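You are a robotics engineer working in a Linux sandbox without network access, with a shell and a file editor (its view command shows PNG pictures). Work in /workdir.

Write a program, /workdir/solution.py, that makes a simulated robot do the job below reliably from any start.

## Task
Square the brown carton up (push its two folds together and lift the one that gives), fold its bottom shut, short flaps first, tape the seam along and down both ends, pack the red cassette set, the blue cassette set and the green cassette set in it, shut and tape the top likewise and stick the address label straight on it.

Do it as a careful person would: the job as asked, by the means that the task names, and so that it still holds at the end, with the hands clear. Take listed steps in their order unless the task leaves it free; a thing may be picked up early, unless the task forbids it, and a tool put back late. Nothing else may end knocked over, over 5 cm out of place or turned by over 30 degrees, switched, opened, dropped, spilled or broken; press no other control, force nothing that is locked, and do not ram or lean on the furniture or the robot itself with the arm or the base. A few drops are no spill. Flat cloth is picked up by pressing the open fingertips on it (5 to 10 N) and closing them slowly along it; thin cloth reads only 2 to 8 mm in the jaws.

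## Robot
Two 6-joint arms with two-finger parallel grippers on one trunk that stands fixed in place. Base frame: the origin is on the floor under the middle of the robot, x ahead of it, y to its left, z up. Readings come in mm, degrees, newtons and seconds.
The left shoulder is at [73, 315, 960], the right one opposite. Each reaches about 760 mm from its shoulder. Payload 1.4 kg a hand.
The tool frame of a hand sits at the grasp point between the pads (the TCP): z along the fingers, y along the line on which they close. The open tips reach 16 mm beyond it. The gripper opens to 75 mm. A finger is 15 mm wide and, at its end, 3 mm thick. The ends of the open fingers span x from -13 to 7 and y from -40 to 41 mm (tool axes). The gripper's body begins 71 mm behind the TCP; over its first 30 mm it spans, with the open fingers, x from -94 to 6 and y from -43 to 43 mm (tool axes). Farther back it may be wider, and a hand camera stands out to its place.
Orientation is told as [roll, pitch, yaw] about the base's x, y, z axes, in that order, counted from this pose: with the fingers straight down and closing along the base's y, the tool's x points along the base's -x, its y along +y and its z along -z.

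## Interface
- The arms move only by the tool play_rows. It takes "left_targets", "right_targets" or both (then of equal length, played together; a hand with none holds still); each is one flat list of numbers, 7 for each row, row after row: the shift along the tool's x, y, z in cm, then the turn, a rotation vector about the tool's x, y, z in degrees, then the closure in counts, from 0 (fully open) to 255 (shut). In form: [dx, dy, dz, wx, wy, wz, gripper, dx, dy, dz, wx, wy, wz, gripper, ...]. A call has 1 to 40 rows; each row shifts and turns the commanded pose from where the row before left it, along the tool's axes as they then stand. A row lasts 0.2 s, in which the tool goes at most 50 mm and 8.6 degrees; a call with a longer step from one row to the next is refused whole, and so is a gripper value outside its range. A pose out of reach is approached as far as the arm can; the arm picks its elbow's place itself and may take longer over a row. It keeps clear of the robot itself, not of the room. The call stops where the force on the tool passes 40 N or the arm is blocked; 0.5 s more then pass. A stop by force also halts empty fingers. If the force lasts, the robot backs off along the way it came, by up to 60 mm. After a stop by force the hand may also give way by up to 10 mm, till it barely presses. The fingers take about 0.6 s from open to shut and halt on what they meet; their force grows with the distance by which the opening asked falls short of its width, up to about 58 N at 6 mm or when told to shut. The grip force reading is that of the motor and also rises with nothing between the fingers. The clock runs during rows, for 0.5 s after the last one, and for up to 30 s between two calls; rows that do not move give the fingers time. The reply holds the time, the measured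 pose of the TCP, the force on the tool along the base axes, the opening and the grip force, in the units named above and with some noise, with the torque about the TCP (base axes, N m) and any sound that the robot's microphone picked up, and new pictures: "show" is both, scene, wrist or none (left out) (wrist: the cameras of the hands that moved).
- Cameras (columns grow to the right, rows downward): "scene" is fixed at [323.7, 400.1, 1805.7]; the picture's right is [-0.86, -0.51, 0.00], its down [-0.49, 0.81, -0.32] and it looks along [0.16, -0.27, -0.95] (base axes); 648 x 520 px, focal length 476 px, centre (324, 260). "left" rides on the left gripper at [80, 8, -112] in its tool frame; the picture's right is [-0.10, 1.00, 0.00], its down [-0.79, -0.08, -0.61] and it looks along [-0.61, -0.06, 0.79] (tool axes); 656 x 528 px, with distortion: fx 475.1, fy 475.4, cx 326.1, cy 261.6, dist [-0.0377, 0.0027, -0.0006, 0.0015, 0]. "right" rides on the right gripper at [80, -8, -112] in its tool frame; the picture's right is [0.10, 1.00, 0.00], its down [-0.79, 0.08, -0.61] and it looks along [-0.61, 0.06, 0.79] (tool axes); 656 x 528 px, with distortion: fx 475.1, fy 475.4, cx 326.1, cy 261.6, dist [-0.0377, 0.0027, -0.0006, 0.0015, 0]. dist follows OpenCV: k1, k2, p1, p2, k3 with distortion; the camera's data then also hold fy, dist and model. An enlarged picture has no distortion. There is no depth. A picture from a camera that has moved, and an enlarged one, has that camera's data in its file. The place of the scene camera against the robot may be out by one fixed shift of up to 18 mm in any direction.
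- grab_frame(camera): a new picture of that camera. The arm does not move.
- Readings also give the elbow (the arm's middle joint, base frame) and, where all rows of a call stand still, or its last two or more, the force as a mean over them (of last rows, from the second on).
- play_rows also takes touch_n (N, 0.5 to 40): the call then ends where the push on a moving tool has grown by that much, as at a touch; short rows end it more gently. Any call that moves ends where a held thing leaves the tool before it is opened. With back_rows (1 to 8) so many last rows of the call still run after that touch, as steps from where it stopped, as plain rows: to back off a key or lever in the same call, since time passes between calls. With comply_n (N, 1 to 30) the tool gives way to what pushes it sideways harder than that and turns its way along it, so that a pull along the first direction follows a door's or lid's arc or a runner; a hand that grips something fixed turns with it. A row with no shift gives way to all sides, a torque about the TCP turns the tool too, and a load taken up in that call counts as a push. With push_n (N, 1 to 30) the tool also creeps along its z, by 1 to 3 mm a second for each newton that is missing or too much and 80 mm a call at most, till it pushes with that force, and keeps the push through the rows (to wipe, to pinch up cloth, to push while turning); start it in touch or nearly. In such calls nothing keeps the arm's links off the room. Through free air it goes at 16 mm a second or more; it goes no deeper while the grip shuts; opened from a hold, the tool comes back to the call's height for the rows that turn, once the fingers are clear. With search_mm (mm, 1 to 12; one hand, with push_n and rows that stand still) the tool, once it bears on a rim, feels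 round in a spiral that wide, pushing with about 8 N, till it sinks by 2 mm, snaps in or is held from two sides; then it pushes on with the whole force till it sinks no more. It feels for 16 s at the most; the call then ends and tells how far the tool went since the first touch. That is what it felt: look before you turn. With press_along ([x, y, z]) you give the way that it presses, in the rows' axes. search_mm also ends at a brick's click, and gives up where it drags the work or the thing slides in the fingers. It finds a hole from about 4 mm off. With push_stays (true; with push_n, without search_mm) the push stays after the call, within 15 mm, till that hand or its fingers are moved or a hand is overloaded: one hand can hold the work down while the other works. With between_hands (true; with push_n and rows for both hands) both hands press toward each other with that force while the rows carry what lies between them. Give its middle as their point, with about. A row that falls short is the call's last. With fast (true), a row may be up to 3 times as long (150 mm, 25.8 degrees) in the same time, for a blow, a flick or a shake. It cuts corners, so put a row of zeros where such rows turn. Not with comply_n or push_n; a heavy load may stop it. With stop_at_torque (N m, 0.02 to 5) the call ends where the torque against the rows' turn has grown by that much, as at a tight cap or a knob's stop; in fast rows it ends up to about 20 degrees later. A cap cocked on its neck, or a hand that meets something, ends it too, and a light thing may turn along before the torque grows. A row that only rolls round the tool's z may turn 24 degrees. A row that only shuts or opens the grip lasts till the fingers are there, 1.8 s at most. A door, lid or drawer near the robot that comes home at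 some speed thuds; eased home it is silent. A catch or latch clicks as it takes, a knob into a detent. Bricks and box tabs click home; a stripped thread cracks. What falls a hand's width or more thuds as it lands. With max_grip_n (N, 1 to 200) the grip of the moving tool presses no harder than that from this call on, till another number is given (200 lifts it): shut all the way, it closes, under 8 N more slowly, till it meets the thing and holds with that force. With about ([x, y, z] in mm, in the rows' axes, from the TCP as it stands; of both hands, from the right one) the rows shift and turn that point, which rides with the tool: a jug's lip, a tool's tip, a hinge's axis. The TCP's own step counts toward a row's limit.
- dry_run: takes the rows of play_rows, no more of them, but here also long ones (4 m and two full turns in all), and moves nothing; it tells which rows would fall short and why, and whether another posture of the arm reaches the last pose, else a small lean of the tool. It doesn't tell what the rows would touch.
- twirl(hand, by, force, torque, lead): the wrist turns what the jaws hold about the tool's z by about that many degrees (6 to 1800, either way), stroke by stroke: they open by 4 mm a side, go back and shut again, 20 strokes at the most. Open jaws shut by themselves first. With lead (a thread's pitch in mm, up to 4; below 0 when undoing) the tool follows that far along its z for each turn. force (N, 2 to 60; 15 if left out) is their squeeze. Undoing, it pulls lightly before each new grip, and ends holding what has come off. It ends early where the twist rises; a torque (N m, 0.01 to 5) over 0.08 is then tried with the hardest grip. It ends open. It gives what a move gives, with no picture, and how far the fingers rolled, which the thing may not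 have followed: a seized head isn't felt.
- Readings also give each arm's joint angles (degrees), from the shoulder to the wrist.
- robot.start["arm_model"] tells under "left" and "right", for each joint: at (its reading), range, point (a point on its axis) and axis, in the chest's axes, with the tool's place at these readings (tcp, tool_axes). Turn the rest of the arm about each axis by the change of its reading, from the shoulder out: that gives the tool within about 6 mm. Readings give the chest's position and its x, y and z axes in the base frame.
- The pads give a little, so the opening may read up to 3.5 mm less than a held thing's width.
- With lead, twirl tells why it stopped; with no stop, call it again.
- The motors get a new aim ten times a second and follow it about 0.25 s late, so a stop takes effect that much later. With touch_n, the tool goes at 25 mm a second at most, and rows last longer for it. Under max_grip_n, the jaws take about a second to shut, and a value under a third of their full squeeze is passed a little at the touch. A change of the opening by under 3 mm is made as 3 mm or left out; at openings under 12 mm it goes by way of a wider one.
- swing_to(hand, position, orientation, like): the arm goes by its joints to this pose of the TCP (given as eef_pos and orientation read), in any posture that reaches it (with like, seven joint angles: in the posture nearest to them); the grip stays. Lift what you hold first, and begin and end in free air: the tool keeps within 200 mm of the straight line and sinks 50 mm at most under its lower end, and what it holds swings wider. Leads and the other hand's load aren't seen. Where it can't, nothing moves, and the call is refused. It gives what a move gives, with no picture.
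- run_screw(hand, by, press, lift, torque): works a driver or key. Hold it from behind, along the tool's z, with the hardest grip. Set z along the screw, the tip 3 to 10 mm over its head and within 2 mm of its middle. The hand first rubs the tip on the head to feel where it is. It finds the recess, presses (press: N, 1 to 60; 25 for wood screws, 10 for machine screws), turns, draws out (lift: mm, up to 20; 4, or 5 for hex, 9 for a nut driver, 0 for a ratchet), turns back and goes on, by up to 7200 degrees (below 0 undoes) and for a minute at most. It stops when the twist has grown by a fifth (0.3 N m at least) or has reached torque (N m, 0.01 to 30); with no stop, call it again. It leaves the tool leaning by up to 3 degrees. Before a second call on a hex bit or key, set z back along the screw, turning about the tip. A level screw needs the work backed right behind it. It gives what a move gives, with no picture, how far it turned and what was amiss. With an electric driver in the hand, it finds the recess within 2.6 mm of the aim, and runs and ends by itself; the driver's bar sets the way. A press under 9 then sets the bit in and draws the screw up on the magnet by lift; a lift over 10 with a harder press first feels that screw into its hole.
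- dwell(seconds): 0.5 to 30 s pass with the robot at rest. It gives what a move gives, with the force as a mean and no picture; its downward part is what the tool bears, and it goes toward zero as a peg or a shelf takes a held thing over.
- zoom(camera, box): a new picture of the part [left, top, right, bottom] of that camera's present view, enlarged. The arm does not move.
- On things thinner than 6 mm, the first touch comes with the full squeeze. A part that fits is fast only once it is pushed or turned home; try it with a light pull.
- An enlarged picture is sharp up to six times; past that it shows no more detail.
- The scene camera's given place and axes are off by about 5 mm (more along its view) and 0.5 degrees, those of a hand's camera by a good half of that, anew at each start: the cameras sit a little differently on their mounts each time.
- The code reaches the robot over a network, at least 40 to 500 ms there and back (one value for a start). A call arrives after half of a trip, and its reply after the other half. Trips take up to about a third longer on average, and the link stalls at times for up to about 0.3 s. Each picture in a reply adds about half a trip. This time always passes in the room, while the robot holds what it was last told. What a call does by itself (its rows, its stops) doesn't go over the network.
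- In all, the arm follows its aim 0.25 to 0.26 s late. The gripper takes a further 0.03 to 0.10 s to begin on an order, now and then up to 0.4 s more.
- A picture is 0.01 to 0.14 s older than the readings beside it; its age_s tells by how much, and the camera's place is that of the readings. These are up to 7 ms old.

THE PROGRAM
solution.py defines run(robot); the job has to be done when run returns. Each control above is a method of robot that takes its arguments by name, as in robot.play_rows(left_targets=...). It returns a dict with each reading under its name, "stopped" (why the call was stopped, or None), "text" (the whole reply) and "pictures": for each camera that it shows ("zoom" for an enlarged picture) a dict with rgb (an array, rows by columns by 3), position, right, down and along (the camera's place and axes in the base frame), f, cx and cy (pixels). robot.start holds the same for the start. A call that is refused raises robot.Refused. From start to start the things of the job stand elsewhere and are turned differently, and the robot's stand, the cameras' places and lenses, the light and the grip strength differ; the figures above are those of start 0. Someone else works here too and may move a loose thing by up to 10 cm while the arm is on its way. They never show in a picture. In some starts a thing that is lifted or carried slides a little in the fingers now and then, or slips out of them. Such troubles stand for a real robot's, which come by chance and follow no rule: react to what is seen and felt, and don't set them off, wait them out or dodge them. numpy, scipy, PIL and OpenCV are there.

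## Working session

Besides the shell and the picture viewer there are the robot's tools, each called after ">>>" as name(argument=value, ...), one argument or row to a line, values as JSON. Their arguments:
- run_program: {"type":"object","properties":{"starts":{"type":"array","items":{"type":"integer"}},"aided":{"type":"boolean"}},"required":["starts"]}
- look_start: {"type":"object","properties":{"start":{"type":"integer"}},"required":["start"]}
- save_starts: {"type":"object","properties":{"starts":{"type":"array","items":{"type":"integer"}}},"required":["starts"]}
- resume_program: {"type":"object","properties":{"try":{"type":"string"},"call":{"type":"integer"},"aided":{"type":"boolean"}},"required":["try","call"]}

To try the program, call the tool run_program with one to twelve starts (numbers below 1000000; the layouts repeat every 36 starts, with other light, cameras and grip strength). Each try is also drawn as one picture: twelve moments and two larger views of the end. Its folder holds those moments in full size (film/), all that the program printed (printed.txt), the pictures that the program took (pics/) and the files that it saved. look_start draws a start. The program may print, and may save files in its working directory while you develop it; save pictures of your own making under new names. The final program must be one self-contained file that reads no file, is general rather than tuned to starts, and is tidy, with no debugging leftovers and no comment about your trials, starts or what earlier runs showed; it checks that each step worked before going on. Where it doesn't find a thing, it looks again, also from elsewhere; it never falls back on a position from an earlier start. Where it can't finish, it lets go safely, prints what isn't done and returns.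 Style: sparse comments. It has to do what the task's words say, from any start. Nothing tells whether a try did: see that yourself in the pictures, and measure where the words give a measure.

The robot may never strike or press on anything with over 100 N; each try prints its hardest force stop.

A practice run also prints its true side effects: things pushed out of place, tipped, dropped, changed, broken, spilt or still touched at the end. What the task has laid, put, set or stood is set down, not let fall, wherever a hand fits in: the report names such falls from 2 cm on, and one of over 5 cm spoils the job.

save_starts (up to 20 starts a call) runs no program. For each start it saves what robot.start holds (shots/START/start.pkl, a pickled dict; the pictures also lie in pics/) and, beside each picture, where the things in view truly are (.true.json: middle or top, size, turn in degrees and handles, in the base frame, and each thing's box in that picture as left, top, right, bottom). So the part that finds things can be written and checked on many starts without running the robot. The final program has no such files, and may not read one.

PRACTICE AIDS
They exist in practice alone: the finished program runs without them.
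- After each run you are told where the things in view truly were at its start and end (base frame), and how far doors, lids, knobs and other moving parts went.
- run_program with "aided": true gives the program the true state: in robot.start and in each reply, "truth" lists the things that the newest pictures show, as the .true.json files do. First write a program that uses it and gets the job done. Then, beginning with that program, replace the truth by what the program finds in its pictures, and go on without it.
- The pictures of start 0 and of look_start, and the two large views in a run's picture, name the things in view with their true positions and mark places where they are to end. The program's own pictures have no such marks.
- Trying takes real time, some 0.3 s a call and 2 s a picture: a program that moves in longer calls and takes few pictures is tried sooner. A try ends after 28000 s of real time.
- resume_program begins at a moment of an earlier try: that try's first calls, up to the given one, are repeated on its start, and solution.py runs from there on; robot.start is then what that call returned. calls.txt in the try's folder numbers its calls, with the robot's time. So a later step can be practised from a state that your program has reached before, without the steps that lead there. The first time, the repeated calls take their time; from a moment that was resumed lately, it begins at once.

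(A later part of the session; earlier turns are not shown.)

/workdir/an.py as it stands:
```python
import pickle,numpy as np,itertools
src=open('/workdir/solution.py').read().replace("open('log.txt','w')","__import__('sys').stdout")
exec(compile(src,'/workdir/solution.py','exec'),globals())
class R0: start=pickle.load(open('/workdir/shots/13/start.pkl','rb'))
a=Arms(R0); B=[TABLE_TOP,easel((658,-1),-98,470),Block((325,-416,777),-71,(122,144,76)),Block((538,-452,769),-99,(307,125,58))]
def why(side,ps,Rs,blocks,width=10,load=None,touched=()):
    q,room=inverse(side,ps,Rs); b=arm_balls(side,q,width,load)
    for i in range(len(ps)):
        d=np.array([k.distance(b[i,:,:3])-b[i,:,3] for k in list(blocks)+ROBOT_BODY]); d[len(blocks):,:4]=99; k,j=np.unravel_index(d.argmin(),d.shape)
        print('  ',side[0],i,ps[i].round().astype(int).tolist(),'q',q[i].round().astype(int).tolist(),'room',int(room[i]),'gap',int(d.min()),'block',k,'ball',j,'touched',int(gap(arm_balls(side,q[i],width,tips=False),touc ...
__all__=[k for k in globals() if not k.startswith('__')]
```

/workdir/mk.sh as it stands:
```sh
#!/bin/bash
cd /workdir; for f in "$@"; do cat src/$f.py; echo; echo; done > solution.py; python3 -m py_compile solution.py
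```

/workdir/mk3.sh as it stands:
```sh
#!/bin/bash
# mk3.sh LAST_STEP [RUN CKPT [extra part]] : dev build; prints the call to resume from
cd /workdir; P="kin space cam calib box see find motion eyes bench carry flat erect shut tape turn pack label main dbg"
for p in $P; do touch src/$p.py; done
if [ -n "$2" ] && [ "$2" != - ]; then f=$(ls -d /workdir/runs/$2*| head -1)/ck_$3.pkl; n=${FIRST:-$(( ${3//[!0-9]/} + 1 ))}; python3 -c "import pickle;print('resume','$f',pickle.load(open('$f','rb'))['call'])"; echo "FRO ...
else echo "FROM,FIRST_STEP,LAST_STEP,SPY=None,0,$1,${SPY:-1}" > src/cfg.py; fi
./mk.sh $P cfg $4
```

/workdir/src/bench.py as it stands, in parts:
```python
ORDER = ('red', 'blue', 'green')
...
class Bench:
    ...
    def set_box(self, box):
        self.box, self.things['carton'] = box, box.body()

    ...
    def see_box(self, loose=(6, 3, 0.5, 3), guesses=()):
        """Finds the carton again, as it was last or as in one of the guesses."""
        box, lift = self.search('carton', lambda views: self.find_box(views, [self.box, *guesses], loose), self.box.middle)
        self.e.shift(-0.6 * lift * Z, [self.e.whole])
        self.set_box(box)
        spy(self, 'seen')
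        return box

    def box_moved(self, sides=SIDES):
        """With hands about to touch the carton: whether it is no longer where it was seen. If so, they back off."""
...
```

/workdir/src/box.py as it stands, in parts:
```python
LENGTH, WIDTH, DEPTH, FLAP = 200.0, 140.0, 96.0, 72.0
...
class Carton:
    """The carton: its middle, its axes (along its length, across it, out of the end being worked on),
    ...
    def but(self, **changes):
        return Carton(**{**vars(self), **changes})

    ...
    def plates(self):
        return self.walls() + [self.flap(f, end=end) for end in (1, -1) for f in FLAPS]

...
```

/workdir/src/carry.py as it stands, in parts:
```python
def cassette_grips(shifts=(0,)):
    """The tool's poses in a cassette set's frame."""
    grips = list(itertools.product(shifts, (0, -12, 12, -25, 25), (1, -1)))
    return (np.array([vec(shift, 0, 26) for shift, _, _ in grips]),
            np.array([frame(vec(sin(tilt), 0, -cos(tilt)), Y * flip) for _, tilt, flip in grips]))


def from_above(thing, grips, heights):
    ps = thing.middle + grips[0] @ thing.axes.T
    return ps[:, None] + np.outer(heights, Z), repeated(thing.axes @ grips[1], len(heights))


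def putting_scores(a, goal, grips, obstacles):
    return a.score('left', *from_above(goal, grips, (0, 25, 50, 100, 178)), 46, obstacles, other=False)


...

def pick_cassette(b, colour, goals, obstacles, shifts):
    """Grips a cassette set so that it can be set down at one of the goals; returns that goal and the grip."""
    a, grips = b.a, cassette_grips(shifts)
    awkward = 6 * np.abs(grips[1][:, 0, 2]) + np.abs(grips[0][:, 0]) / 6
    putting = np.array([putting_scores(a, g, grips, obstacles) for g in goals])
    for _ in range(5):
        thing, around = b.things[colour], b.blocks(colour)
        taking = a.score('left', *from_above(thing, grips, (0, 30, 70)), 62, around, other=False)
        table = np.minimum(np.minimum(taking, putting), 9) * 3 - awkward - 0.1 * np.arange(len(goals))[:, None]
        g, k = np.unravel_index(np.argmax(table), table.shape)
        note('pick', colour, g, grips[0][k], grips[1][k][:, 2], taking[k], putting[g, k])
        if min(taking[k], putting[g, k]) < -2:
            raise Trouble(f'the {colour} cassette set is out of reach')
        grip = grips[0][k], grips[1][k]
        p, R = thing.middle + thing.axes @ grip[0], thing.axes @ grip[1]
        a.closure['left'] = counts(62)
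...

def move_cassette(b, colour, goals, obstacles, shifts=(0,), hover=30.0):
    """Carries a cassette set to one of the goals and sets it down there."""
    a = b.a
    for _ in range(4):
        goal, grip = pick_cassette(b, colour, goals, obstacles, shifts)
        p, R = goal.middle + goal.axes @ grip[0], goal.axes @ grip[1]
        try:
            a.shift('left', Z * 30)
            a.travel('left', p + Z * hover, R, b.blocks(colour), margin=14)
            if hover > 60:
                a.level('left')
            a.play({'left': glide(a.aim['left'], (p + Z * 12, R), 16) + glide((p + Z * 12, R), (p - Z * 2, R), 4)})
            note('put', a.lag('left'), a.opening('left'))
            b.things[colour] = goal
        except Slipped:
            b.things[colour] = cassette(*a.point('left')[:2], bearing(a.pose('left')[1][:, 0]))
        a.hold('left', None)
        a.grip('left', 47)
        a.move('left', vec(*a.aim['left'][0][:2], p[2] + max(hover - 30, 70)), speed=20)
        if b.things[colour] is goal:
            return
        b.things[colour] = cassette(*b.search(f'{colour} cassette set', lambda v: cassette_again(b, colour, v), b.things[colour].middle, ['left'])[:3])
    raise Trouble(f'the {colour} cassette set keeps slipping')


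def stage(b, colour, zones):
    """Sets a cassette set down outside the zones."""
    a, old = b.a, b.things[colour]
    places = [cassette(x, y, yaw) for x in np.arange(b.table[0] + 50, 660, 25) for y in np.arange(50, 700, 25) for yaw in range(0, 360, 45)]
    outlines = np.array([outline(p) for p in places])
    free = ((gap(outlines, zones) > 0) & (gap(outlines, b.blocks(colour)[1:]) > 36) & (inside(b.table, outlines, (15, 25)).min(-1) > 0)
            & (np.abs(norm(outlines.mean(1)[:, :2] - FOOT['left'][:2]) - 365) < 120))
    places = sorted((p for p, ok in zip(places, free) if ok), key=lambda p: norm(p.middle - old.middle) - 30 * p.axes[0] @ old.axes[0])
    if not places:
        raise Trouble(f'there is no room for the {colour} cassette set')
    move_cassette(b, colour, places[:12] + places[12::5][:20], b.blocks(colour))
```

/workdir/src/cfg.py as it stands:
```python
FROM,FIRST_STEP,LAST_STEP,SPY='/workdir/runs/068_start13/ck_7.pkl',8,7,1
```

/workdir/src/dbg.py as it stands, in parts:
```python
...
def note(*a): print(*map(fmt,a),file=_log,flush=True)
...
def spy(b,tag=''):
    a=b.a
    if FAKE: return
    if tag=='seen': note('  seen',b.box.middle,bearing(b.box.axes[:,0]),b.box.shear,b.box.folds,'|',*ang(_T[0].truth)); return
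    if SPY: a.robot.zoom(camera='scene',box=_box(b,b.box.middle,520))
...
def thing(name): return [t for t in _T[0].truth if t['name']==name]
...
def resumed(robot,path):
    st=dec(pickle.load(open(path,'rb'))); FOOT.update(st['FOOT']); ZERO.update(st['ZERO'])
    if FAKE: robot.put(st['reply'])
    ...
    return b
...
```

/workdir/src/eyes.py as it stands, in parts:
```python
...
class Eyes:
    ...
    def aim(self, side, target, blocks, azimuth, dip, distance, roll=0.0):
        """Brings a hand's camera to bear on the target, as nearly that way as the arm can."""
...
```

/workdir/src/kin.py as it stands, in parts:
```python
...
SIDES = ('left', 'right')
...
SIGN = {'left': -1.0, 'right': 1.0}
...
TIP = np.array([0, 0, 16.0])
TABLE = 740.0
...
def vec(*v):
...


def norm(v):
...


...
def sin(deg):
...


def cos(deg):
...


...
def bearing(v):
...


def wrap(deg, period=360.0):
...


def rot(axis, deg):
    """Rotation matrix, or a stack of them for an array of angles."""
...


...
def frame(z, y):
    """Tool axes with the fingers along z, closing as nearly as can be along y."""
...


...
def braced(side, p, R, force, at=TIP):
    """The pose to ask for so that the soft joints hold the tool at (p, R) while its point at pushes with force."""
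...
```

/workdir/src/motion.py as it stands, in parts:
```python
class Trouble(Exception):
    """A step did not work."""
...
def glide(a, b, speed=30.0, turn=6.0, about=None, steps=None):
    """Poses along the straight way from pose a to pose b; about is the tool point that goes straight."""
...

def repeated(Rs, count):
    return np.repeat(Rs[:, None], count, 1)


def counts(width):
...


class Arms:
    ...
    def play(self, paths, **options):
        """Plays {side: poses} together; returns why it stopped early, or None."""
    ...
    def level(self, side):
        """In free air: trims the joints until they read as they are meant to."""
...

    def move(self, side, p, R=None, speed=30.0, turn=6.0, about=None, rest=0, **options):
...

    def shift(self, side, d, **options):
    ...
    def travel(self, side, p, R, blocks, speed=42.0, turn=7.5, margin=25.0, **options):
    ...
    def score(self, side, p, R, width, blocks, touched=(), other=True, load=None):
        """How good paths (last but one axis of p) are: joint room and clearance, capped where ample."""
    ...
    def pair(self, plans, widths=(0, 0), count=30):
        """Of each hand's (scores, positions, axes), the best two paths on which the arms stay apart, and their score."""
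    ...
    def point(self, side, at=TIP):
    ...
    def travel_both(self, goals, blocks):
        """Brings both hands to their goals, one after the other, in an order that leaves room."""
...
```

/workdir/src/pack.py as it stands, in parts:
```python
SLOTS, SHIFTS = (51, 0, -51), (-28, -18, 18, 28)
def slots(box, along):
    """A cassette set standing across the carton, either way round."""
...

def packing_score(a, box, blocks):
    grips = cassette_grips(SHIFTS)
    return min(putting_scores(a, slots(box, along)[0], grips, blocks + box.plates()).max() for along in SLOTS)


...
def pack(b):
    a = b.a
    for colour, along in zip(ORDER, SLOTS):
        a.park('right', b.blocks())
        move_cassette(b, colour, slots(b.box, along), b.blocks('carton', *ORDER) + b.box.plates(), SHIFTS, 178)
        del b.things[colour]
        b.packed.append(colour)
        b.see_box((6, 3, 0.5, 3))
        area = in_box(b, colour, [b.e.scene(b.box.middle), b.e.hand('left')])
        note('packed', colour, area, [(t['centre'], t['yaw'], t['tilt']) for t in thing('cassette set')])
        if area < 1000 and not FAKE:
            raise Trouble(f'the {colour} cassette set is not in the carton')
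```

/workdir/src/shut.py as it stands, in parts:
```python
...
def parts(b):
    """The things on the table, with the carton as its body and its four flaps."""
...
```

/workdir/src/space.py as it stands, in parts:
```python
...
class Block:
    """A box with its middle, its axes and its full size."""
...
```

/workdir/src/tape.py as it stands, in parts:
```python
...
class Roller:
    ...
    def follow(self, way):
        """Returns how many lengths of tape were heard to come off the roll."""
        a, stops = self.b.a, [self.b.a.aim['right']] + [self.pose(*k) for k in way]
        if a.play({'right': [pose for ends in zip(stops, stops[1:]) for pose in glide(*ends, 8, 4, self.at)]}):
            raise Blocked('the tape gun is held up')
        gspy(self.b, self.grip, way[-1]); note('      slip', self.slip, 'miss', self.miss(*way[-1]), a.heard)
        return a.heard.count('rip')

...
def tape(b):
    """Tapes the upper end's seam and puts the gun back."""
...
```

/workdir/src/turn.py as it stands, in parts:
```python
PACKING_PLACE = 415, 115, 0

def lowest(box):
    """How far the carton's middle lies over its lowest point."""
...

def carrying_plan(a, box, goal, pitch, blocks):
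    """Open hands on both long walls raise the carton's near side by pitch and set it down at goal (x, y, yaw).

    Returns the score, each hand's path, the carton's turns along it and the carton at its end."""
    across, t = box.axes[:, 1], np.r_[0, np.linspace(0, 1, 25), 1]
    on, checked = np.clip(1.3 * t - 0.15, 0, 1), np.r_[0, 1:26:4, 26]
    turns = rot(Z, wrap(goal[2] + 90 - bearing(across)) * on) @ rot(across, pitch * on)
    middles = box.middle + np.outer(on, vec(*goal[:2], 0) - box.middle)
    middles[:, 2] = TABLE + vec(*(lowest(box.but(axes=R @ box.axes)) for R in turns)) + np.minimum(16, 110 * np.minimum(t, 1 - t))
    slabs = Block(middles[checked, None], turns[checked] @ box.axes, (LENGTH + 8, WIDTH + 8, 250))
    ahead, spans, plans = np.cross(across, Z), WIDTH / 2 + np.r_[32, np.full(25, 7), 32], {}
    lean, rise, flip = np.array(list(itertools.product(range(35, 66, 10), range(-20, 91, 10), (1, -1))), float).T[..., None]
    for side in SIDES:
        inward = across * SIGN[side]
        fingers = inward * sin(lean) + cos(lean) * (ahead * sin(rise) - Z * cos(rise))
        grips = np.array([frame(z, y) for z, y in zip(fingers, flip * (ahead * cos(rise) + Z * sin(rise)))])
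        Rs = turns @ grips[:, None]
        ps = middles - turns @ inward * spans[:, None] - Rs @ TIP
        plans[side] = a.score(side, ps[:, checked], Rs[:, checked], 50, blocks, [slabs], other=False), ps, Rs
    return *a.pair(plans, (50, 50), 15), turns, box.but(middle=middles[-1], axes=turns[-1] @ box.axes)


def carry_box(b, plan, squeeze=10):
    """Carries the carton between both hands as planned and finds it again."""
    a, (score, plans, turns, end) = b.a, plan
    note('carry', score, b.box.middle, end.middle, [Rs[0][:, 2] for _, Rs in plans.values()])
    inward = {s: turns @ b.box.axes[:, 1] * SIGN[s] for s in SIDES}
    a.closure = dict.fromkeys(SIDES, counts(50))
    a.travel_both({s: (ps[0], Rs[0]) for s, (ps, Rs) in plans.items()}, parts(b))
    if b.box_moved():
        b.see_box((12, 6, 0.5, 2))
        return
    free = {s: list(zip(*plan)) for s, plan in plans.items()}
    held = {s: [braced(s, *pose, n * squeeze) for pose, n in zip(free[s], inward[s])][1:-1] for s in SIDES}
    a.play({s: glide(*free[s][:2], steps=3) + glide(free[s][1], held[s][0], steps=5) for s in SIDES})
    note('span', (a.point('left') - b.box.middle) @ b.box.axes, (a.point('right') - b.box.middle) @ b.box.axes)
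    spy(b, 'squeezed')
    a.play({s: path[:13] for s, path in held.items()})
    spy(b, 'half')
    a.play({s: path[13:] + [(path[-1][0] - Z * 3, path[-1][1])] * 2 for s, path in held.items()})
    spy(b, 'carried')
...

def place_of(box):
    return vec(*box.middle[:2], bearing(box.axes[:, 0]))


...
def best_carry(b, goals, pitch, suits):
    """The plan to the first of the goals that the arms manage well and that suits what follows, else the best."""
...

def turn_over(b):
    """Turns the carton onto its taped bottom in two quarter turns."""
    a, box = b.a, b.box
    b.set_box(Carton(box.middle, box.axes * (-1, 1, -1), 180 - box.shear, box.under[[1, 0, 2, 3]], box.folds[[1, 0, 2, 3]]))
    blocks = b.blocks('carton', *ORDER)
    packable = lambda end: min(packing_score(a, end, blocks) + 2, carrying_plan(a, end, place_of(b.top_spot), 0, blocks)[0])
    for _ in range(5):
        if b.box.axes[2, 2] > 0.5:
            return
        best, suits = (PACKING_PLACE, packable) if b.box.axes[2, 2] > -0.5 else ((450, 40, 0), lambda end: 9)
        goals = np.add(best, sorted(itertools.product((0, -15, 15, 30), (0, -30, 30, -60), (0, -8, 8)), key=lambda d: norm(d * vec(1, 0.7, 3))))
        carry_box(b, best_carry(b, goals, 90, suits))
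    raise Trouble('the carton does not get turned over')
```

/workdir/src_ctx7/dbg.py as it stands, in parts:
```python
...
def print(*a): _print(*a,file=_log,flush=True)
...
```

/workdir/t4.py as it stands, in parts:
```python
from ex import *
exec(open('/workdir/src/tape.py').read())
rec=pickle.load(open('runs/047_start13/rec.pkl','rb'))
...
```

```bash
cd /workdir && python3 - <<'E'
s=open('src/turn.py').read()
i,j=s.index('def carrying_plan'),s.index('def place_of')
new='''def carrying_plan(a, box, goal, pitch, blocks):
    """Open hands on both long walls raise the carton's near side by pitch and set it down at goal (x, y, yaw).

    The fingers stay nearly level, or their tips would slide on the card.
    Returns the score, each hand's path, the carton's turns along it and the carton at its end."""
    across, t = box.axes[:, 1], np.r_[0, np.linspace(0, 1, 25), 1]
    on, checked = np.clip(1.3 * t - 0.15, 0, 1), np.r_[0, 1:26:3, 26]
    turns = rot(Z, wrap(goal[2] + 90 - bearing(across)) * on) @ rot(across, pitch * on)
    middles = box.middle + np.outer(on, vec(*goal[:2], 0) - box.middle)
    middles[:, 2] = TABLE + vec(*(lowest(box.but(axes=R @ box.axes)) for R in turns))
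    middles[:, 2] += np.minimum(16 if pitch else 8, 110 * np.minimum(t, 1 - t))
    touched = middles + turns @ box.axes[:, 2] * (30 if middles[-1, 2] < TABLE + 70 else 0)
    slabs = Block(middles[checked, None], turns[checked] @ box.axes, (LENGTH + 8, WIDTH + 8, 250))
    ahead, spans, plans = np.cross(across, Z), WIDTH / 2 + np.r_[28, np.full(25, 5), 28], {}
    lean, rise, flip = np.array(list(itertools.product((35, 45, 55, 65, 72, 77, 84), range(-30, 151, 15), (1, -1))), float).T[..., None]
    for side in SIDES:
        inward = across * SIGN[side]
        fingers = inward * sin(lean) + cos(lean) * (ahead * sin(rise) - Z * cos(rise))
        Rs = turns @ np.array([frame(z, y) for z, y in zip(fingers, flip * (ahead * cos(rise) + Z * sin(rise)))])[:, None]
        Rs = Rs[Rs[..., 2, 2].min(1) > -0.23]
        ps = touched - turns @ inward * spans[:, None] - Rs @ TIP
        plans[side] = a.score(side, ps[:, checked], Rs[:, checked], PADDLE, blocks, [slabs], other=False), ps, Rs
    return *a.pair(plans, (PADDLE, PADDLE), 15), turns, box.but(middle=middles[-1], axes=turns[-1] @ box.axes)


def carry_box(b, plan, squeeze=8):
    """Carries the carton between both hands as planned and finds it again."""
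    a, (score, plans, turns, end), start = b.a, plan, b.box
    note('carry', score, start.middle, end.middle, [Rs[0][:, 2] for _, Rs in plans.values()])
    inward = {s: turns @ start.axes[:, 1] * SIGN[s] for s in SIDES}
    a.closure = dict.fromkeys(SIDES, counts(PADDLE))
    a.travel_both({s: (ps[0], Rs[0]) for s, (ps, Rs) in plans.items()}, parts(b))
    if b.box_moved():
        b.see_box((12, 6, 0.5, 2))
        return
    free = {s: list(zip(*plan)) for s, plan in plans.items()}
    held = {s: [braced(s, *pose, n * squeeze) for pose, n in zip(free[s], inward[s])] for s in SIDES}
    span = lambda: norm(a.point('left') - a.point('right'))
    a.play({s: glide(*free[s][:2], steps=3) + glide(free[s][1], held[s][1], steps=5) for s in SIDES})
    note('span', (a.point('left') - start.middle) @ start.axes, (a.point('right') - start.middle) @ start.axes)
    spy(b, 'squeezed')
    width, now = span(), 15
    if not a.play({s: path[2:16] for s, path in held.items()}) and span() > width - 5:
        note('span', width, span()); spy(b, 'half')
        a.play({s: path[16:-1] + [(path[-1][0] - Z * 3, path[-1][1]) for path in [path[:-1]] * 2] for s, path in held.items()})
        now = -2
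    note('span', width, span()); spy(b, 'carried')
    a.play({s: glide(a.aim[s], free[s][now], steps=4) + glide(free[s][now], (free[s][now][0] - inward[s][now] * 23, free[s][now][1]), steps=3)
            for s in SIDES})
    b.set_box(end)
    b.see_box((10, 5, 0.5, 3), [start.but(middle=vec(*end.middle[:2], start.middle[2]))])


'''
s=s[:i]+new+s[j:]
s=s.replace("PACKING_PLACE = 415, 115, 0","PACKING_PLACE, TURNING_PLACE, PADDLE = (440, 45, 0), (455, 10, 0), 32")
i=s.index('def turn_over')
s=s[:i]+'''def near(place):
    return np.add(place, sorted(itertools.product((0, -15, 15, 30), (0, -25, 25, 50), (0, -7, 7)), key=lambda d: norm(d * vec(1, 0.7, 3))))


def turn_over(b):
    """Turns the carton onto its taped bottom in two quarter turns."""
    a, box = b.a, b.box
    b.set_box(Carton(box.middle, box.axes * (-1, 1, -1), 180 - box.shear, box.under[[1, 0, 2, 3]], box.folds[[1, 0, 2, 3]]))
    blocks = b.blocks('carton', *ORDER)
    turnable = lambda box: carrying_plan(a, box, place_of(box), 90, blocks)[0]
    for _ in range(8):
        up = b.box.axes[2, 2]
        if up > 0.5:
            return
        if up < -0.5:
            plan = best_carry(b, near(TURNING_PLACE)[:12], 90, turnable)
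        else:
            plan = best_carry(b, near(PACKING_PLACE), 90, lambda end: packing_score(a, end, blocks) + 2)
        carry_box(b, plan if plan[0] > 1 else best_carry(b, near(TURNING_PLACE), 0, turnable))
    raise Trouble('the carton does not get turned over')
'''
s=s.replace("""def place_of(box):
    return vec(*box.middle[:2], bearing(box.axes[:, 0]))""","""def place_of(box):
    return vec(*box.middle[:2], bearing(box.axes[:, 1]) - 90)""")
open('src/turn.py','w').write(s)

s=open('src/carry.py').read()
s=s.replace('''def putting_scores(a, goal, grips, obstacles):
    return a.score('left', *from_above(goal, grips, (0, 25, 50, 100, 178)), 46, obstacles, other=False)
''','''def putting_scores(a, goal, grips, way, obstacles):
    return a.score('left', *from_above(goal, grips, way), 46, obstacles, other=False)
''')
s=s.replace('''def from_above(thing, grips, heights):
    ps = thing.middle + grips[0] @ thing.axes.T
    return ps[:, None] + np.outer(heights, Z), repeated(thing.axes @ grips[1], len(heights))''','''def from_above(thing, grips, way):
    ps = thing.middle + grips[0] @ thing.axes.T
    return ps[:, None] + way, repeated(thing.axes @ grips[1], len(way))''')
s=s.replace("def pick_cassette(b, colour, goals, obstacles, shifts):","def pick_cassette(b, colour, goals, way, obstacles, shifts):")
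s=s.replace("putting_scores(a, g, grips, obstacles) for g","putting_scores(a, g, grips, way, obstacles) for g")
s=s.replace("from_above(thing, grips, (0, 30, 70))","from_above(thing, grips, np.outer((0, 30, 70), Z))")
s=s.replace('''def move_cassette(b, colour, goals, obstacles, shifts=(0,), hover=30.0):
    """Carries a cassette set to one of the goals and sets it down there."""''','''def move_cassette(b, colour, goals, way, obstacles, shifts=(0,)):
    """Carries a cassette set to one of the goals and sets it down there; way leads down to a goal."""''')
s=s.replace("pick_cassette(b, colour, goals, obstacles, shifts)\n        p, R","pick_cassette(b, colour, goals, way, obstacles, shifts)\n        p, R")
s=s.replace('''            a.travel('left', p + Z * hover, R, b.blocks(colour), margin=14)
            if hover > 60:
                a.level('left')
            a.play({'left': glide(a.aim['left'], (p + Z * 12, R), 16) + glide((p + Z * 12, R), (p - Z * 2, R), 4)})
''','''            a.travel('left', *stops[0], b.blocks(colour), margin=14)
            if len(way) > 3:
                a.level('left')
            a.play({'left': through(stops[:-1], 16) + glide(stops[-2], (p - Z * 2, R), 4)})
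''')
s=s.replace('''        try:
            a.shift('left', Z * 30)''','''        stops = [(p + offset, R) for offset in way]
        try:
            a.shift('left', Z * 30)''')
s=s.replace("""        a.move('left', vec(*a.aim['left'][0][:2], p[2] + max(hover - 30, 70)), speed=20)
        if b.things[colour] is goal:
            return
""","""        if b.things[colour] is goal:
            a.play({'left': through(stops[::-1], 22)})
            return
        a.move('left', vec(*a.aim['left'][0][:2], stops[0][0][2]), speed=20)
""")
s=s.replace("places[12::5][:20], b.blocks(colour))","places[12::5][:20], np.outer((65, 12, 0), Z), b.blocks(colour))")
open('src/carry.py','w').write(s)

s=open('src/motion.py').read()
s=s.replace('''def repeated(Rs''','''def through(stops, speed=30.0, turn=6.0, about=None):
    return [pose for ends in zip(stops, stops[1:]) for pose in glide(*ends, speed, turn, about)]


def repeated(Rs''')
open('src/motion.py','w').write(s)
s=open('src/tape.py').read()
s=s.replace("[pose for ends in zip(stops, stops[1:]) for pose in glide(*ends, 8, 4, self.at)]","through(stops, 8, 4, self.at)")
open('src/tape.py','w').write(s)

s=open('src/pack.py').read()
s=s.replace('''def packing_score(a, box, blocks):
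    grips = cassette_grips(SHIFTS)
    return min(putting_scores(a, slots(box, along)[0], grips, blocks + box.plates()).max() for along in SLOTS)
''','''def way_in(box, along):
    """Down between the flaps at the carton's near end, then over to the slot."""
    back = box.axes[:, 0] * min(0, -45 - along)
    return np.array([back + Z * 178, back + Z * 130, back + Z * 85, Z * 80, Z * 45, Z * 12, Z * 0])


def packing_score(a, box, blocks):
    grips = cassette_grips(SHIFTS)
    return min(putting_scores(a, slots(box, along)[0], grips, way_in(box, along), blocks + box.plates()).max() for along in SLOTS)
''')
s=s.replace("slots(b.box, along), b.blocks('carton', *ORDER) + b.box.plates(), SHIFTS, 178)","slots(b.box, along), way_in(b.box, along), b.blocks('carton', *ORDER) + b.box.plates(), SHIFTS)")
s=s.replace('''    a = b.a
    for colour, along in zip(ORDER, SLOTS):
''','''    a = b.a
    packable = lambda box: packing_score(a, box, b.blocks('carton', *ORDER)) + 2
    for colour, along in zip(ORDER, SLOTS):
        if packable(b.box) < 2.5:
            carry_box(b, best_carry(b, near(np.add(PACKING_PLACE, (-15, 25, 0))), 0, packable))
''')
open('src/pack.py','w').write(s)
E
./mk3.sh 9 068 7; cat fake.py | head -70; OMP_NUM_THREADS=1 python3 fake.py 13; tail -40 /tmp/fk/13* | cut -c1-200
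```

```text
resume /workdir/runs/068_start13/ck_7.pkl 451
# kinematic dry run of solution.py: fake.py START... (perception = truth)
import os,sys,pickle,copy,inspect,time
import numpy as np
from lays import layouts
L=layouts(); os.makedirs('/tmp/fk',exist_ok=True); os.chdir('/tmp/fk')
def one(st):
    g={}; exec(compile(open('/workdir/solution.py').read(),'/workdir/solution.py','exec'),g); g['FAKE']=True; g['_log']=open(f'/tmp/fk/{st}.txt','w')
    to_rpy=lambda R: g['Rot'].from_matrix(R@g['DOWN']).as_euler('xyz',degrees=True); vec=g['vec']; note=g['note']
    class Fake:
        class Refused(Exception): pass
        def __init__(s):
            s.r=pickle.load(open(f'/workdir/shots/{st}/start.pkl','rb')); s.pics=s.r['pictures']; s.r['stopped']=None; s.P={}; s.rows=0
            for k in g['SIDES']: s.set(k,*g['read_pose'](k,np.array([-40,-5,88,75,90,0.])))
            s.start=s.r
        def put(s,r):
            s.r={**r,'pictures':s.pics}
            for k in g['SIDES']: s.set(k,np.array(r[k+'_eef_pos']),g['from_rpy'](r[k+'_orientation']))
        def set(s,k,p,R): s.P[k]=(p,R); s.r={**s.r,k+'_eef_pos':list(p),k+'_orientation':list(to_rpy(R))}
        def play_rows(s,**kw):
            names=' '.join(f.function for f in inspect.stack(0)[:9])
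            for k in g['SIDES']:
                rows=kw.get(k+'_targets')
                if not rows: continue
                p,R=s.P[k]; worst=(99,)
                for i,r in enumerate(np.reshape(rows,(-1,7))):
                    if np.linalg.norm(r[:3])>5 or np.linalg.norm(r[3:6])>8.6: note('!!LONG',k,i,r)
                    p=p+R@r[:3]*10; R=R@g['from_rotvec'](r[3:6]); q=g['read_joints'](k,p,R); room=np.minimum(q-g['LIMITS'][:,0],g['LIMITS'][:,1]-q).min()
                    room=min(room,np.linalg.norm(g['read_pose'](k,q)[0]-p)*-1+50*(np.linalg.norm(g['read_pose'](k,q)[0]-p)<.5))
                    if room<worst[0]: worst=(room,i,p.round(),q.round())
                if worst[0]<1.5: note('!!REACH',names[16:70],k,worst)
                s.set(k,p,R); w=75*(1-r[6]/255)
                if abs(w-s.r.get('w'+k,-9))>1: s.r[k+'_opening']=max(w,36 if 'cassette' in names else 22 if 'gun' in names else 1.5)
                s.r['w'+k]=w
            s.r={**s.r,'time':s.r['time']+.5+.2*len(rows or kw['left_targets'])/7}
            return s.r
        def zoom(s,**k): return {**s.r,'pictures':{'zoom':s.pics['scene']}}
        def __getattr__(s,n): return lambda **k: s.r
    def feel(s,side,way,far,step=5,at=g['TIP']):
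        s.shift(side,way*far*.5); return s.point(side,at)
    g['Arms'].feel=feel
    g['fit']=lambda shape,guess,*a,**k:(np.array(guess,float),1.,500.)
    def view(s,src,pic):
        v=g['View'](s.a.robot.start['pictures']['scene'],src); v.reset(vec(150,145,130)); return v
    g['Eyes'].view=view
    if 'Roller' in g:
        g['Roller'].line_up=lambda *a:0; g['Roller'].miss=lambda *a:np.zeros(3); f0=g['Roller'].follow; g['Roller'].follow=lambda s,w:f0(s,w)+9
    g['Eyes'].place=lambda s,v:v
    def stock(b):
        l=L[st%36]; l['carton']=l['carton'] or (450,20,-90); f=l['feeder'] or (l['carton'][0]-20,l['carton'][1]-380,-90); lab=l['label'] or (*(vec(*f[:2])-26*g['heading'](f[2]+90)[:2]),f[2])
        b.table=(f[0]-105,max(c[1] for c in l['cas'])+200,-790)
        lf=l['leaf'] or (b.table[0]+570,0,-90); b.things['leaflet']=g['easel']((lf[0]-96,lf[1]),lf[2],470)
        b.set_gun(vec(*(l['gun'] or (f[0]+175,f[1]-40,-90)))); b.set_box(g['lying'](*l['carton'])); b.set_label(vec(*lab))
        cs=l['cas']+[(420,560,0),(330,560,0)]
        b.things.update({c:g['cassette'](*p) for c,p in zip(g['ORDER'],cs)})
    g['STEPS'][0]=('stock',stock)
    g['find_gun']=lambda *a:g['_B'][0].gun; g['find_label']=lambda *a:g['_B'][0].label
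    t=time.time(); r=Fake()
    try: g['run'](r); end='ok'
    except Exception as e: end=repr(e)
    txt=open(f'/tmp/fk/{st}.txt').read()
    if len(sys.argv)==2: print(txt[-5000:])
    print(st,end,'%.0fs cpu %.0fs sim'%(time.time()-t,r.r['time']),txt.count('!!'),'!!',flush=True)
if __name__=='__main__':
    S=[int(x) for x in sys.argv[1:]] or range(36)
    if len(S)>1:
        import multiprocessing as mp
        with mp.Pool(2) as p: p.map(one,S,1)
    else: one(S[0])
>> 8 turn it over
best -60.7
best 5.3
carry 5.3 [474.5 -59.8 859. ] [455.  10. 859.] ([-0.13 -0.98 -0.15] [ 0.6   0.77 -0.22])
moved? [0. 0. 0. 0.] 100.0 500.0
span [ 2.7 64.3 -3.9] [ -3.  -70.2 -10. ]
span 134.8 137.4
span 134.8 136.6
  lift 0.0 (100.0)
best 6.0
carry 8.1 [455.  10. 859.] [455.   10.  844.8] ([ 0.19 -0.97 -0.11] [ 0.19  0.97 -0.11])
moved? [0. 0. 0. 0.] 100.0 500.0
span [ 9.1 66.1 -4.2] [ 10.1 -68.   -3.1]
span 134.1 135.6
span 134.1 136.1
  lift 0.0 (100.0)
best 2.0
carry 6.0 [455.   10.  844.8] [470.   20.  797.8] ([ 0.16 -0.97 -0.16] [ 0.16  0.97 -0.16])
moved? [0. 0. 0. 0.] 100.0 500.0
span [ 0.8 70.5 31.3] [  4.5 -68.8  38.8]
span 139.5 139.7
span 139.5 139.0
  lift 0.0 (100.0)
>> 9 pack it
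best 2.0
carry 14.0 [470.   20.  797.8] [425.   95.  797.8] ([ 0.37 -0.91 -0.21] [ 0.22  0.95 -0.22])
moved? [0. 0. 0. 0.] 100.0 500.0
span [-10.5  61.9  36.1] [ -9.7 -66.3  35.9]
span 128.2 129.2
span 128.2 129.6
  lift 0.0 (100.0)
pick red 0 [28.  0. 26.] [ 0.  0. -1.] 15.0 -0.4
put [ 0.33  0.37 -0.56] 36
  lift 0.0 (100.0)
packed red 0.0 (((334.0 405.0 776.0) -81.0 0) ((352.0 530.0 776.0) -180.0 0) ((479.0 456.0 776.0) -90.0 0))
best 2.0
carry 15.0 [425.   95.  797.8] [425.   95.  797.8] ([ 0.37 -0.91 -0.21] [ 0.22  0.95 -0.22])
moved? [0. 0. 0. 0.] 100.0 500.0
span [-4.2 69.7 32.8] [ -9.1 -66.7  38. ]
span 136.6 136.6
span 136.6 136.6
  lift 0.0 (100.0)
pick blue 0 [28.  0. 26.] [ 0.  0. -1.] 15.0 -0.4
put [ 0.67 -0.02 -0.44] 36
  lift 0.0 (100.0)
packed blue 0.0 (((334.0 405.0 776.0) -81.0 0) ((352.0 530.0 776.0) -180.0 0) ((479.0 456.0 776.0) -90.0 0))
best 2.0
carry 15.0 [425.   95.  797.8] [425.   95.  797.8] ([ 0.37 -0.91 -0.21] [ 0.22  0.95 -0.22])
moved? [0. 0. 0. 0.] 100.0 500.0
span [-4.2 69.7 32.8] [ -9.1 -66.7  38. ]
span 136.6 136.6
span 136.6 136.6
  lift 0.0 (100.0)
pick green 0 [28.  0. 26.] [ 0.  0. -1.] 10.9 -0.4
put [ 0.84 -0.34 -0.35] 36
  lift 0.0 (100.0)
packed green 0.0 (((334.0 405.0 776.0) -81.0 0) ((352.0 530.0 776.0) -180.0 0) ((479.0 456.0 776.0) -90.0 0))

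13 ok 71s cpu 908s sim 0 !!
carry 6.0 [455.   10.  844.8] [470.   20.  797.8] ([ 0.16 -0.97 -0.16] [ 0.16  0.97 -0.16])
moved? [0. 0. 0. 0.] 100.0 500.0
span [ 0.8 70.5 31.3] [  4.5 -68.8  38.8]
span 139.5 139.7
span 139.5 139.0
  lift 0.0 (100.0)
>> 9 pack it
best 2.0
carry 14.0 [470.   20.  797.8] [425.   95.  797.8] ([ 0.37 -0.91 -0.21] [ 0.22  0.95 -0.22])
moved? [0. 0. 0. 0.] 100.0 500.0
span [-10.5  61.9  36.1] [ -9.7 -66.3  35.9]
span 128.2 129.2
span 128.2 129.6
  lift 0.0 (100.0)
pick red 0 [28.  0. 26.] [ 0.  0. -1.] 15.0 -0.4
put [ 0.33  0.37 -0.56] 36
  lift 0.0 (100.0)
packed red 0.0 (((334.0 405.0 776.0) -81.0 0) ((352.0 530.0 776.0) -180.0 0) ((479.0 456.0 776.0) -90.0 0))
best 2.0
carry 15.0 [425.   95.  797.8] [425.   95.  797.8] ([ 0.37 -0.91 -0.21] [ 0.22  0.95 -0.22])
moved? [0. 0. 0. 0.] 100.0 500.0
span [-4.2 69.7 32.8] [ -9.1 -66.7  38. ]
span 136.6 136.6
span 136.6 136.6
  lift 0.0 (100.0)
pick blue 0 [28.  0. 26.] [ 0.  0. -1.] 15.0 -0.4
put [ 0.67 -0.02 -0.44] 36
  lift 0.0 (100.0)
packed blue 0.0 (((334.0 405.0 776.0) -81.0 0) ((352.0 530.0 776.0) -180.0 0) ((479.0 456.0 776.0) -90.0 0))
best 2.0
carry 15.0 [425.   95.  797.8] [425.   95.  797.8] ([ 0.37 -0.91 -0.21] [ 0.22  0.95 -0.22])
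moved? [0. 0. 0. 0.] 100.0 500.0
span [-4.2 69.7 32.8] [ -9.1 -66.7  38. ]
span 136.6 136.6
span 136.6 136.6
  lift 0.0 (100.0)
pick green 0 [28.  0. 26.] [ 0.  0. -1.] 10.9 -0.4
put [ 0.84 -0.34 -0.35] 36
  lift 0.0 (100.0)
packed green 0.0 (((334.0 405.0 776.0) -81.0 0) ((352.0 530.0 776.0) -180.0 0) ((479.0 456.0 776.0) -90.0 0))
```

```bash
cd /workdir && cat > t12.py <<'E'
from an import *
b=resumed(R0,'runs/068_start13/ck_7.pkl'); a=b.a
print(b.box.folds,b.box.under,b.box.shear)
for place in ((425,95,0),(450,40,0)):
  box=Carton((*place[:2],790),place[2],under=[90]*4); BL=b.blocks('carton',*ORDER)+box.plates()
  grips=cassette_grips(SHIFTS)
  for along in SLOTS:
    goal=slots(box,along)[0]; way=way_in(box,along); sc=putting_scores(a,goal,grips,way,BL)
    k=np.argsort(-sc)[:3]; print(place,along,sc[k],grips[0][k,0],grips[1][k,0,2])
    ps,Rs=from_above(goal,grips,way)
    if along==51: why('left',ps[k[0]],Rs[k[0]],BL,46)
E
OMP_NUM_THREADS=1 python3 t12.py
```

```text
[90.3 87.7 87.9 81.4] [0. 0. 0. 0.] 88.55986473394462
(425, 95, 0) 51 [3.4 3.4 0.3] [18. 28. 18.] [-0.2 -0.2 -0.4]
   l 0 [380, 113, 985] q [31, 22, 78, 75, 79, -58] room 15 gap 70 block 9 ball 43 touched 1000
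   l 1 [380, 113, 937] q [31, 22, 89, 64, 79, -58] room 25 gap 32 block 9 ball 43 touched 1000
   l 2 [380, 113, 892] q [31, 24, 96, 54, 79, -58] room 35 gap 23 block 9 ball 46 touched 1000
   l 3 [476, 113, 887] q [25, 44, 66, 66, 79, -64] room 23 gap 16 block 8 ball 36 touched 1000
   l 4 [476, 113, 852] q [25, 45, 71, 59, 79, -64] room 30 gap 6 block 8 ball 39 touched 1000
   l 5 [476, 113, 819] q [25, 48, 75, 53, 79, -64] room 35 gap 4 block 8 ball 20 touched 1000
   l 6 [476, 113, 807] q [25, 49, 76, 51, 79, -64] room 37 gap 4 block 8 ball 14 touched 1000
(425, 95, 0) 0 [5.2 4.6 0.3] [28. 18. 18.] [-0.2 -0.2 -0.4]
(425, 95, 0) -51 [3.4 3.4 0.3] [18. 28. 18.] [-0.2 -0.2 -0.4]
(450, 40, 0) 51 [3.4 3.4 0.3] [18. 28. 18.] [-0.2 -0.2 -0.4]
   l 0 [405, 58, 985] q [36, 35, 58, 80, 80, -53] room 9 gap 70 block 9 ball 43 touched 1000
   l 1 [405, 58, 937] q [36, 34, 71, 69, 80, -53] room 20 gap 32 block 9 ball 43 touched 1000
   l 2 [405, 58, 892] q [36, 35, 80, 59, 80, -53] room 30 gap 23 block 9 ball 46 touched 1000
   l 3 [501, 58, 887] q [30, 61, 34, 79, 79, -60] room 4 gap 16 block 8 ball 36 touched 1000
   l 4 [501, 58, 852] q [30, 60, 45, 70, 79, -60] room 9 gap 6 block 8 ball 39 touched 1000
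   l 5 [501, 58, 819] q [30, 61, 51, 63, 79, -60] room 13 gap 4 block 8 ball 20 touched 1000
   l 6 [501, 58, 807] q [30, 61, 52, 61, 79, -60] room 14 gap 4 block 8 ball 14 touched 1000
(450, 40, 0) 0 [5.2 4.6 0.3] [28. 18. 18.] [-0.2 -0.2 -0.4]
(450, 40, 0) -51 [3.4 3.4 0.3] [28. 18. 18.] [-0.2 -0.2 -0.4]
```

```bash
cd /workdir && python3 - <<'E'
s=open('src/turn.py').read()
s=s.replace("box.under[[1, 0, 2, 3]], box.folds[[1, 0, 2, 3]]))","under=(90, 90, 90, 90)))")
open('src/turn.py','w').write(s)
s=open('src/carry.py').read()
s=s.replace("(0, -12, 12, -25, 25), (1, -1)","(0, -7, 7, -14, 14, -25, 25), (1, -1)")
open('src/carry.py','w').write(s)
E
./mk3.sh 11 068 7; OMP_NUM_THREADS=1 python3 fake.py 13 >/dev/null; grep -v "span\|moved\|lift\|slip" /tmp/fk/13* | cut -c1-200
```

```text
resume /workdir/runs/068_start13/ck_7.pkl 451
>> 8 turn it over
best -60.7
best 5.3
carry 5.3 [474.5 -59.8 859. ] [455.  10. 859.] ([-0.13 -0.98 -0.15] [ 0.6   0.77 -0.22])
best 6.0
carry 8.1 [455.  10. 859.] [455.   10.  844.8] ([ 0.19 -0.97 -0.11] [ 0.19  0.97 -0.11])
best 4.7
carry 6.1 [455.   10.  844.8] [440.   45.  789.2] ([ 0.19 -0.97 -0.11] [ 0.16  0.97 -0.16])
>> 9 pack it
pick red 0 [18.  0. 26.] [-0.24  0.   -0.97] 13.7 2.8
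put [ 0.45  0.33 -0.55] 36
packed red 0.0 (((334.0 405.0 776.0) -81.0 0) ((352.0 530.0 776.0) -180.0 0) ((479.0 456.0 776.0) -90.0 0))
pick blue 0 [28.  0. 26.] [-0.12  0.   -0.99] 15.0 7.4
put [ 0.79 -0.11 -0.39] 36
packed blue 0.0 (((334.0 405.0 776.0) -81.0 0) ((352.0 530.0 776.0) -180.0 0) ((479.0 456.0 776.0) -90.0 0))
pick green 0 [18.  0. 26.] [-0.24  0.   -0.97] 6.5 2.5
put [ 0.9  -0.41 -0.32] 36
packed green 0.0 (((334.0 405.0 776.0) -81.0 0) ((352.0 530.0 776.0) -180.0 0) ((479.0 456.0 776.0) -90.0 0))
>> 10 fold the top shut
carry -11.4 [440.   45.  789.2] [ 440.  -120.   789.2] ([ 0.68 -0.71 -0.18] [ 0.79  0.57 -0.21])
Traceback (most recent call last):
  File "/workdir/solution.py", line 2420, in run
    note('>>',i,name); step(b); save(b,i)
                       ~~~~^^^
  File "/workdir/solution.py", line 2329, in shut_top
    bring_box(b, b.spot)
    ~~~~~~~~~^^^^^^^^^^^
  File "/workdir/solution.py", line 2220, in bring_box
    carry_box(b, carrying_plan(b.a, b.box, place_of(spot), 0, b.blocks('carton')))
    ~~~~~~~~~^^^^^^^^^^^^^^^^^^^^^^^^^^^^^^^^^^^^^^^^^^^^^^^^^^^^^^^^^^^^^^^^^^^^^
  File "/workdir/solution.py", line 2189, in carry_box
    a.travel_both({s: (ps[0], Rs[0]) for s, (ps, Rs) in plans.items()}, parts(b))
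    ~~~~~~~~~~~~~^^^^^^^^^^^^^^^^^^^^^^^^^^^^^^^^^^^^^^^^^^^^^^^^^^^^^^^^^^^^^^^^
  File "/workdir/solution.py", line 1015, in travel_both
    raise Trouble('the arms cannot both get to their places')
Trouble: the arms cannot both get to their places
```

```bash
cd /workdir && ./mk3.sh 9 068 7
```

```text
resume /workdir/runs/068_start13/ck_7.pkl 451
```

>>> resume_program(
  try="068_start13",
  call=451,
  aided=true,
)

```text
start 13: the program ran to its end; ended at 941 s after 163 calls; force stops 0; side effects: none; picture: runs/073_start13/film.png
truly, at the start (base frame, mm): brown carton middle [487.0, 71.0, 742.0], turned -88.0 degrees; cassette set middle [334.0, 405.0, 776.0], turned -81.0 degrees; brown carton inside top [444.0, 70.0, 813.0], turned -88.0 degrees; cassette set middle [346.0, 212.0, 776.0], turned 174.0 degrees; cassette set middle [508.0, 344.0, 776.0], turned -116.0 degrees; address label middle [305.0, -424.0, 815.0], turned -71.0 degrees; brown carton back bottom flap middle [408.0, -72.0, 751.0], turned to 0.0 degrees (shut 90.0, open 0.0); brown carton front bottom flap middle [403.0, 68.0, 742.0], turned to 0.0 degrees (shut 90.0, open 0.0); brown carton left bottom flap middle [406.0, 98.0, 748.0], turned to 0.0 degrees (shut 90.0, open 0.0); brown carton back wall middle [492.0, -68.0, 751.0], turned to 178.0 degrees (shut 90.0, open 0.0); brown carton left wall middle [485.0, 102.0, 748.0], turned to 2.0 degrees (shut 90.0, open 0.0); brown carton back top flap middle [576.0, -65.0, 751.0], turned to 0.0 degrees (shut 90.0, open 0.0); brown carton front top flap middle [570.0, 75.0, 742.0], turned to 0.0 degrees (shut 90.0, open 0.0); brown carton left top flap middle [565.0, 105.0, 748.0], turned to 0.0 degrees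 (shut 90.0, open 0.0); label feeder middle [330.0, -416.0, 777.0], turned -71.0 degrees
truly, at the end (base frame, mm): brown carton middle [471.0, 26.0, 790.0], turned -175.0 degrees; cassette set middle [514.0, 100.0, 783.0], turned -85.0 degrees; cassette set middle [465.0, 100.0, 780.0], turned 95.0 degrees; cassette set middle [413.0, 93.0, 783.0], turned -85.0 degrees; address label middle [305.0, -424.0, 815.0], turned -71.0 degrees; brown carton front top flap middle [471.0, 26.0, 874.0], turned to -0.5 degrees (shut 90.0, open 0.0); brown carton right top flap middle [362.0, 88.0, 870.0], turned to -0.0 degrees (shut 90.0, open 0.0); brown carton back top flap middle [456.0, 169.0, 874.0], turned to 0.4 degrees (shut 90.0, open 0.0); brown carton right wall middle [362.0, 88.0, 790.0], turned to 89.4 degrees (shut 90.0, open 0.0); brown carton back wall middle [456.0, 169.0, 790.0], turned to 90.6 degrees (shut 90.0, open 0.0); brown carton left top flap middle [565.0, 107.0, 870.0], turned to -0.3 degrees (shut 90.0, open 0.0); brown carton right bottom flap middle [398.0, 92.0, 746.0], turned to 89.8 degrees (shut 90.0, open 0.0); brown carton front bottom flap middle [467.0, 62.0, 742.0], turned to 90.1 degrees (shut 90.0, open 0.0); brown carton back bottom flap middle [459.0, 133.0, 742.0], turned to 90.1 degrees (shut 90.0, open 0.0); brown carton left wall middle [565.0, 107.0, 790.0], turned to 89.4 degrees (shut 90.0, open 0.0); brown carton left bottom flap middle [529.0, 103.0, 746.0], turned to 89.8 degrees (shut 90.0, open 0.0)
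truly, parts that move: brown carton back bottom flap turns from 90 (shut) to 0 (open) degrees: 0 at the start, 0 to 90.3 on the way, 90.1 at the end; brown carton front bottom flap turns from 90 (shut) to 0 (open) degrees: 0 at the start, 0 to 90.3 on the way, 90.1 at the end; brown carton left bottom flap turns from 90 (shut) to 0 (open) degrees: 0 at the start, 0 to 90 on the way, 89.8 at the end; brown carton back wall turns from 90 (shut) to 0 (open) degrees: 178 at the start, 90.6 to 178 on the way, 90.6 at the end; brown carton left wall turns from 90 (shut) to 0 (open) degrees: 2 at the start, 2 to 89.4 on the way, 89.4 at the end; brown carton back top flap turns from 90 (shut) to 0 (open) degrees: 0 at the start, 0 to 1.5 on the way, 0.4 at the end; brown carton front top flap turns from 90 (shut) to 0 (open) degrees: 0 at the start, -0.5 to 1.2 on the way, -0.5 at the end; brown carton left top flap turns from 90 (shut) to 0 (open) degrees: 0 at the start, -0.3 to 0 on the way, -0.3 at the end
```

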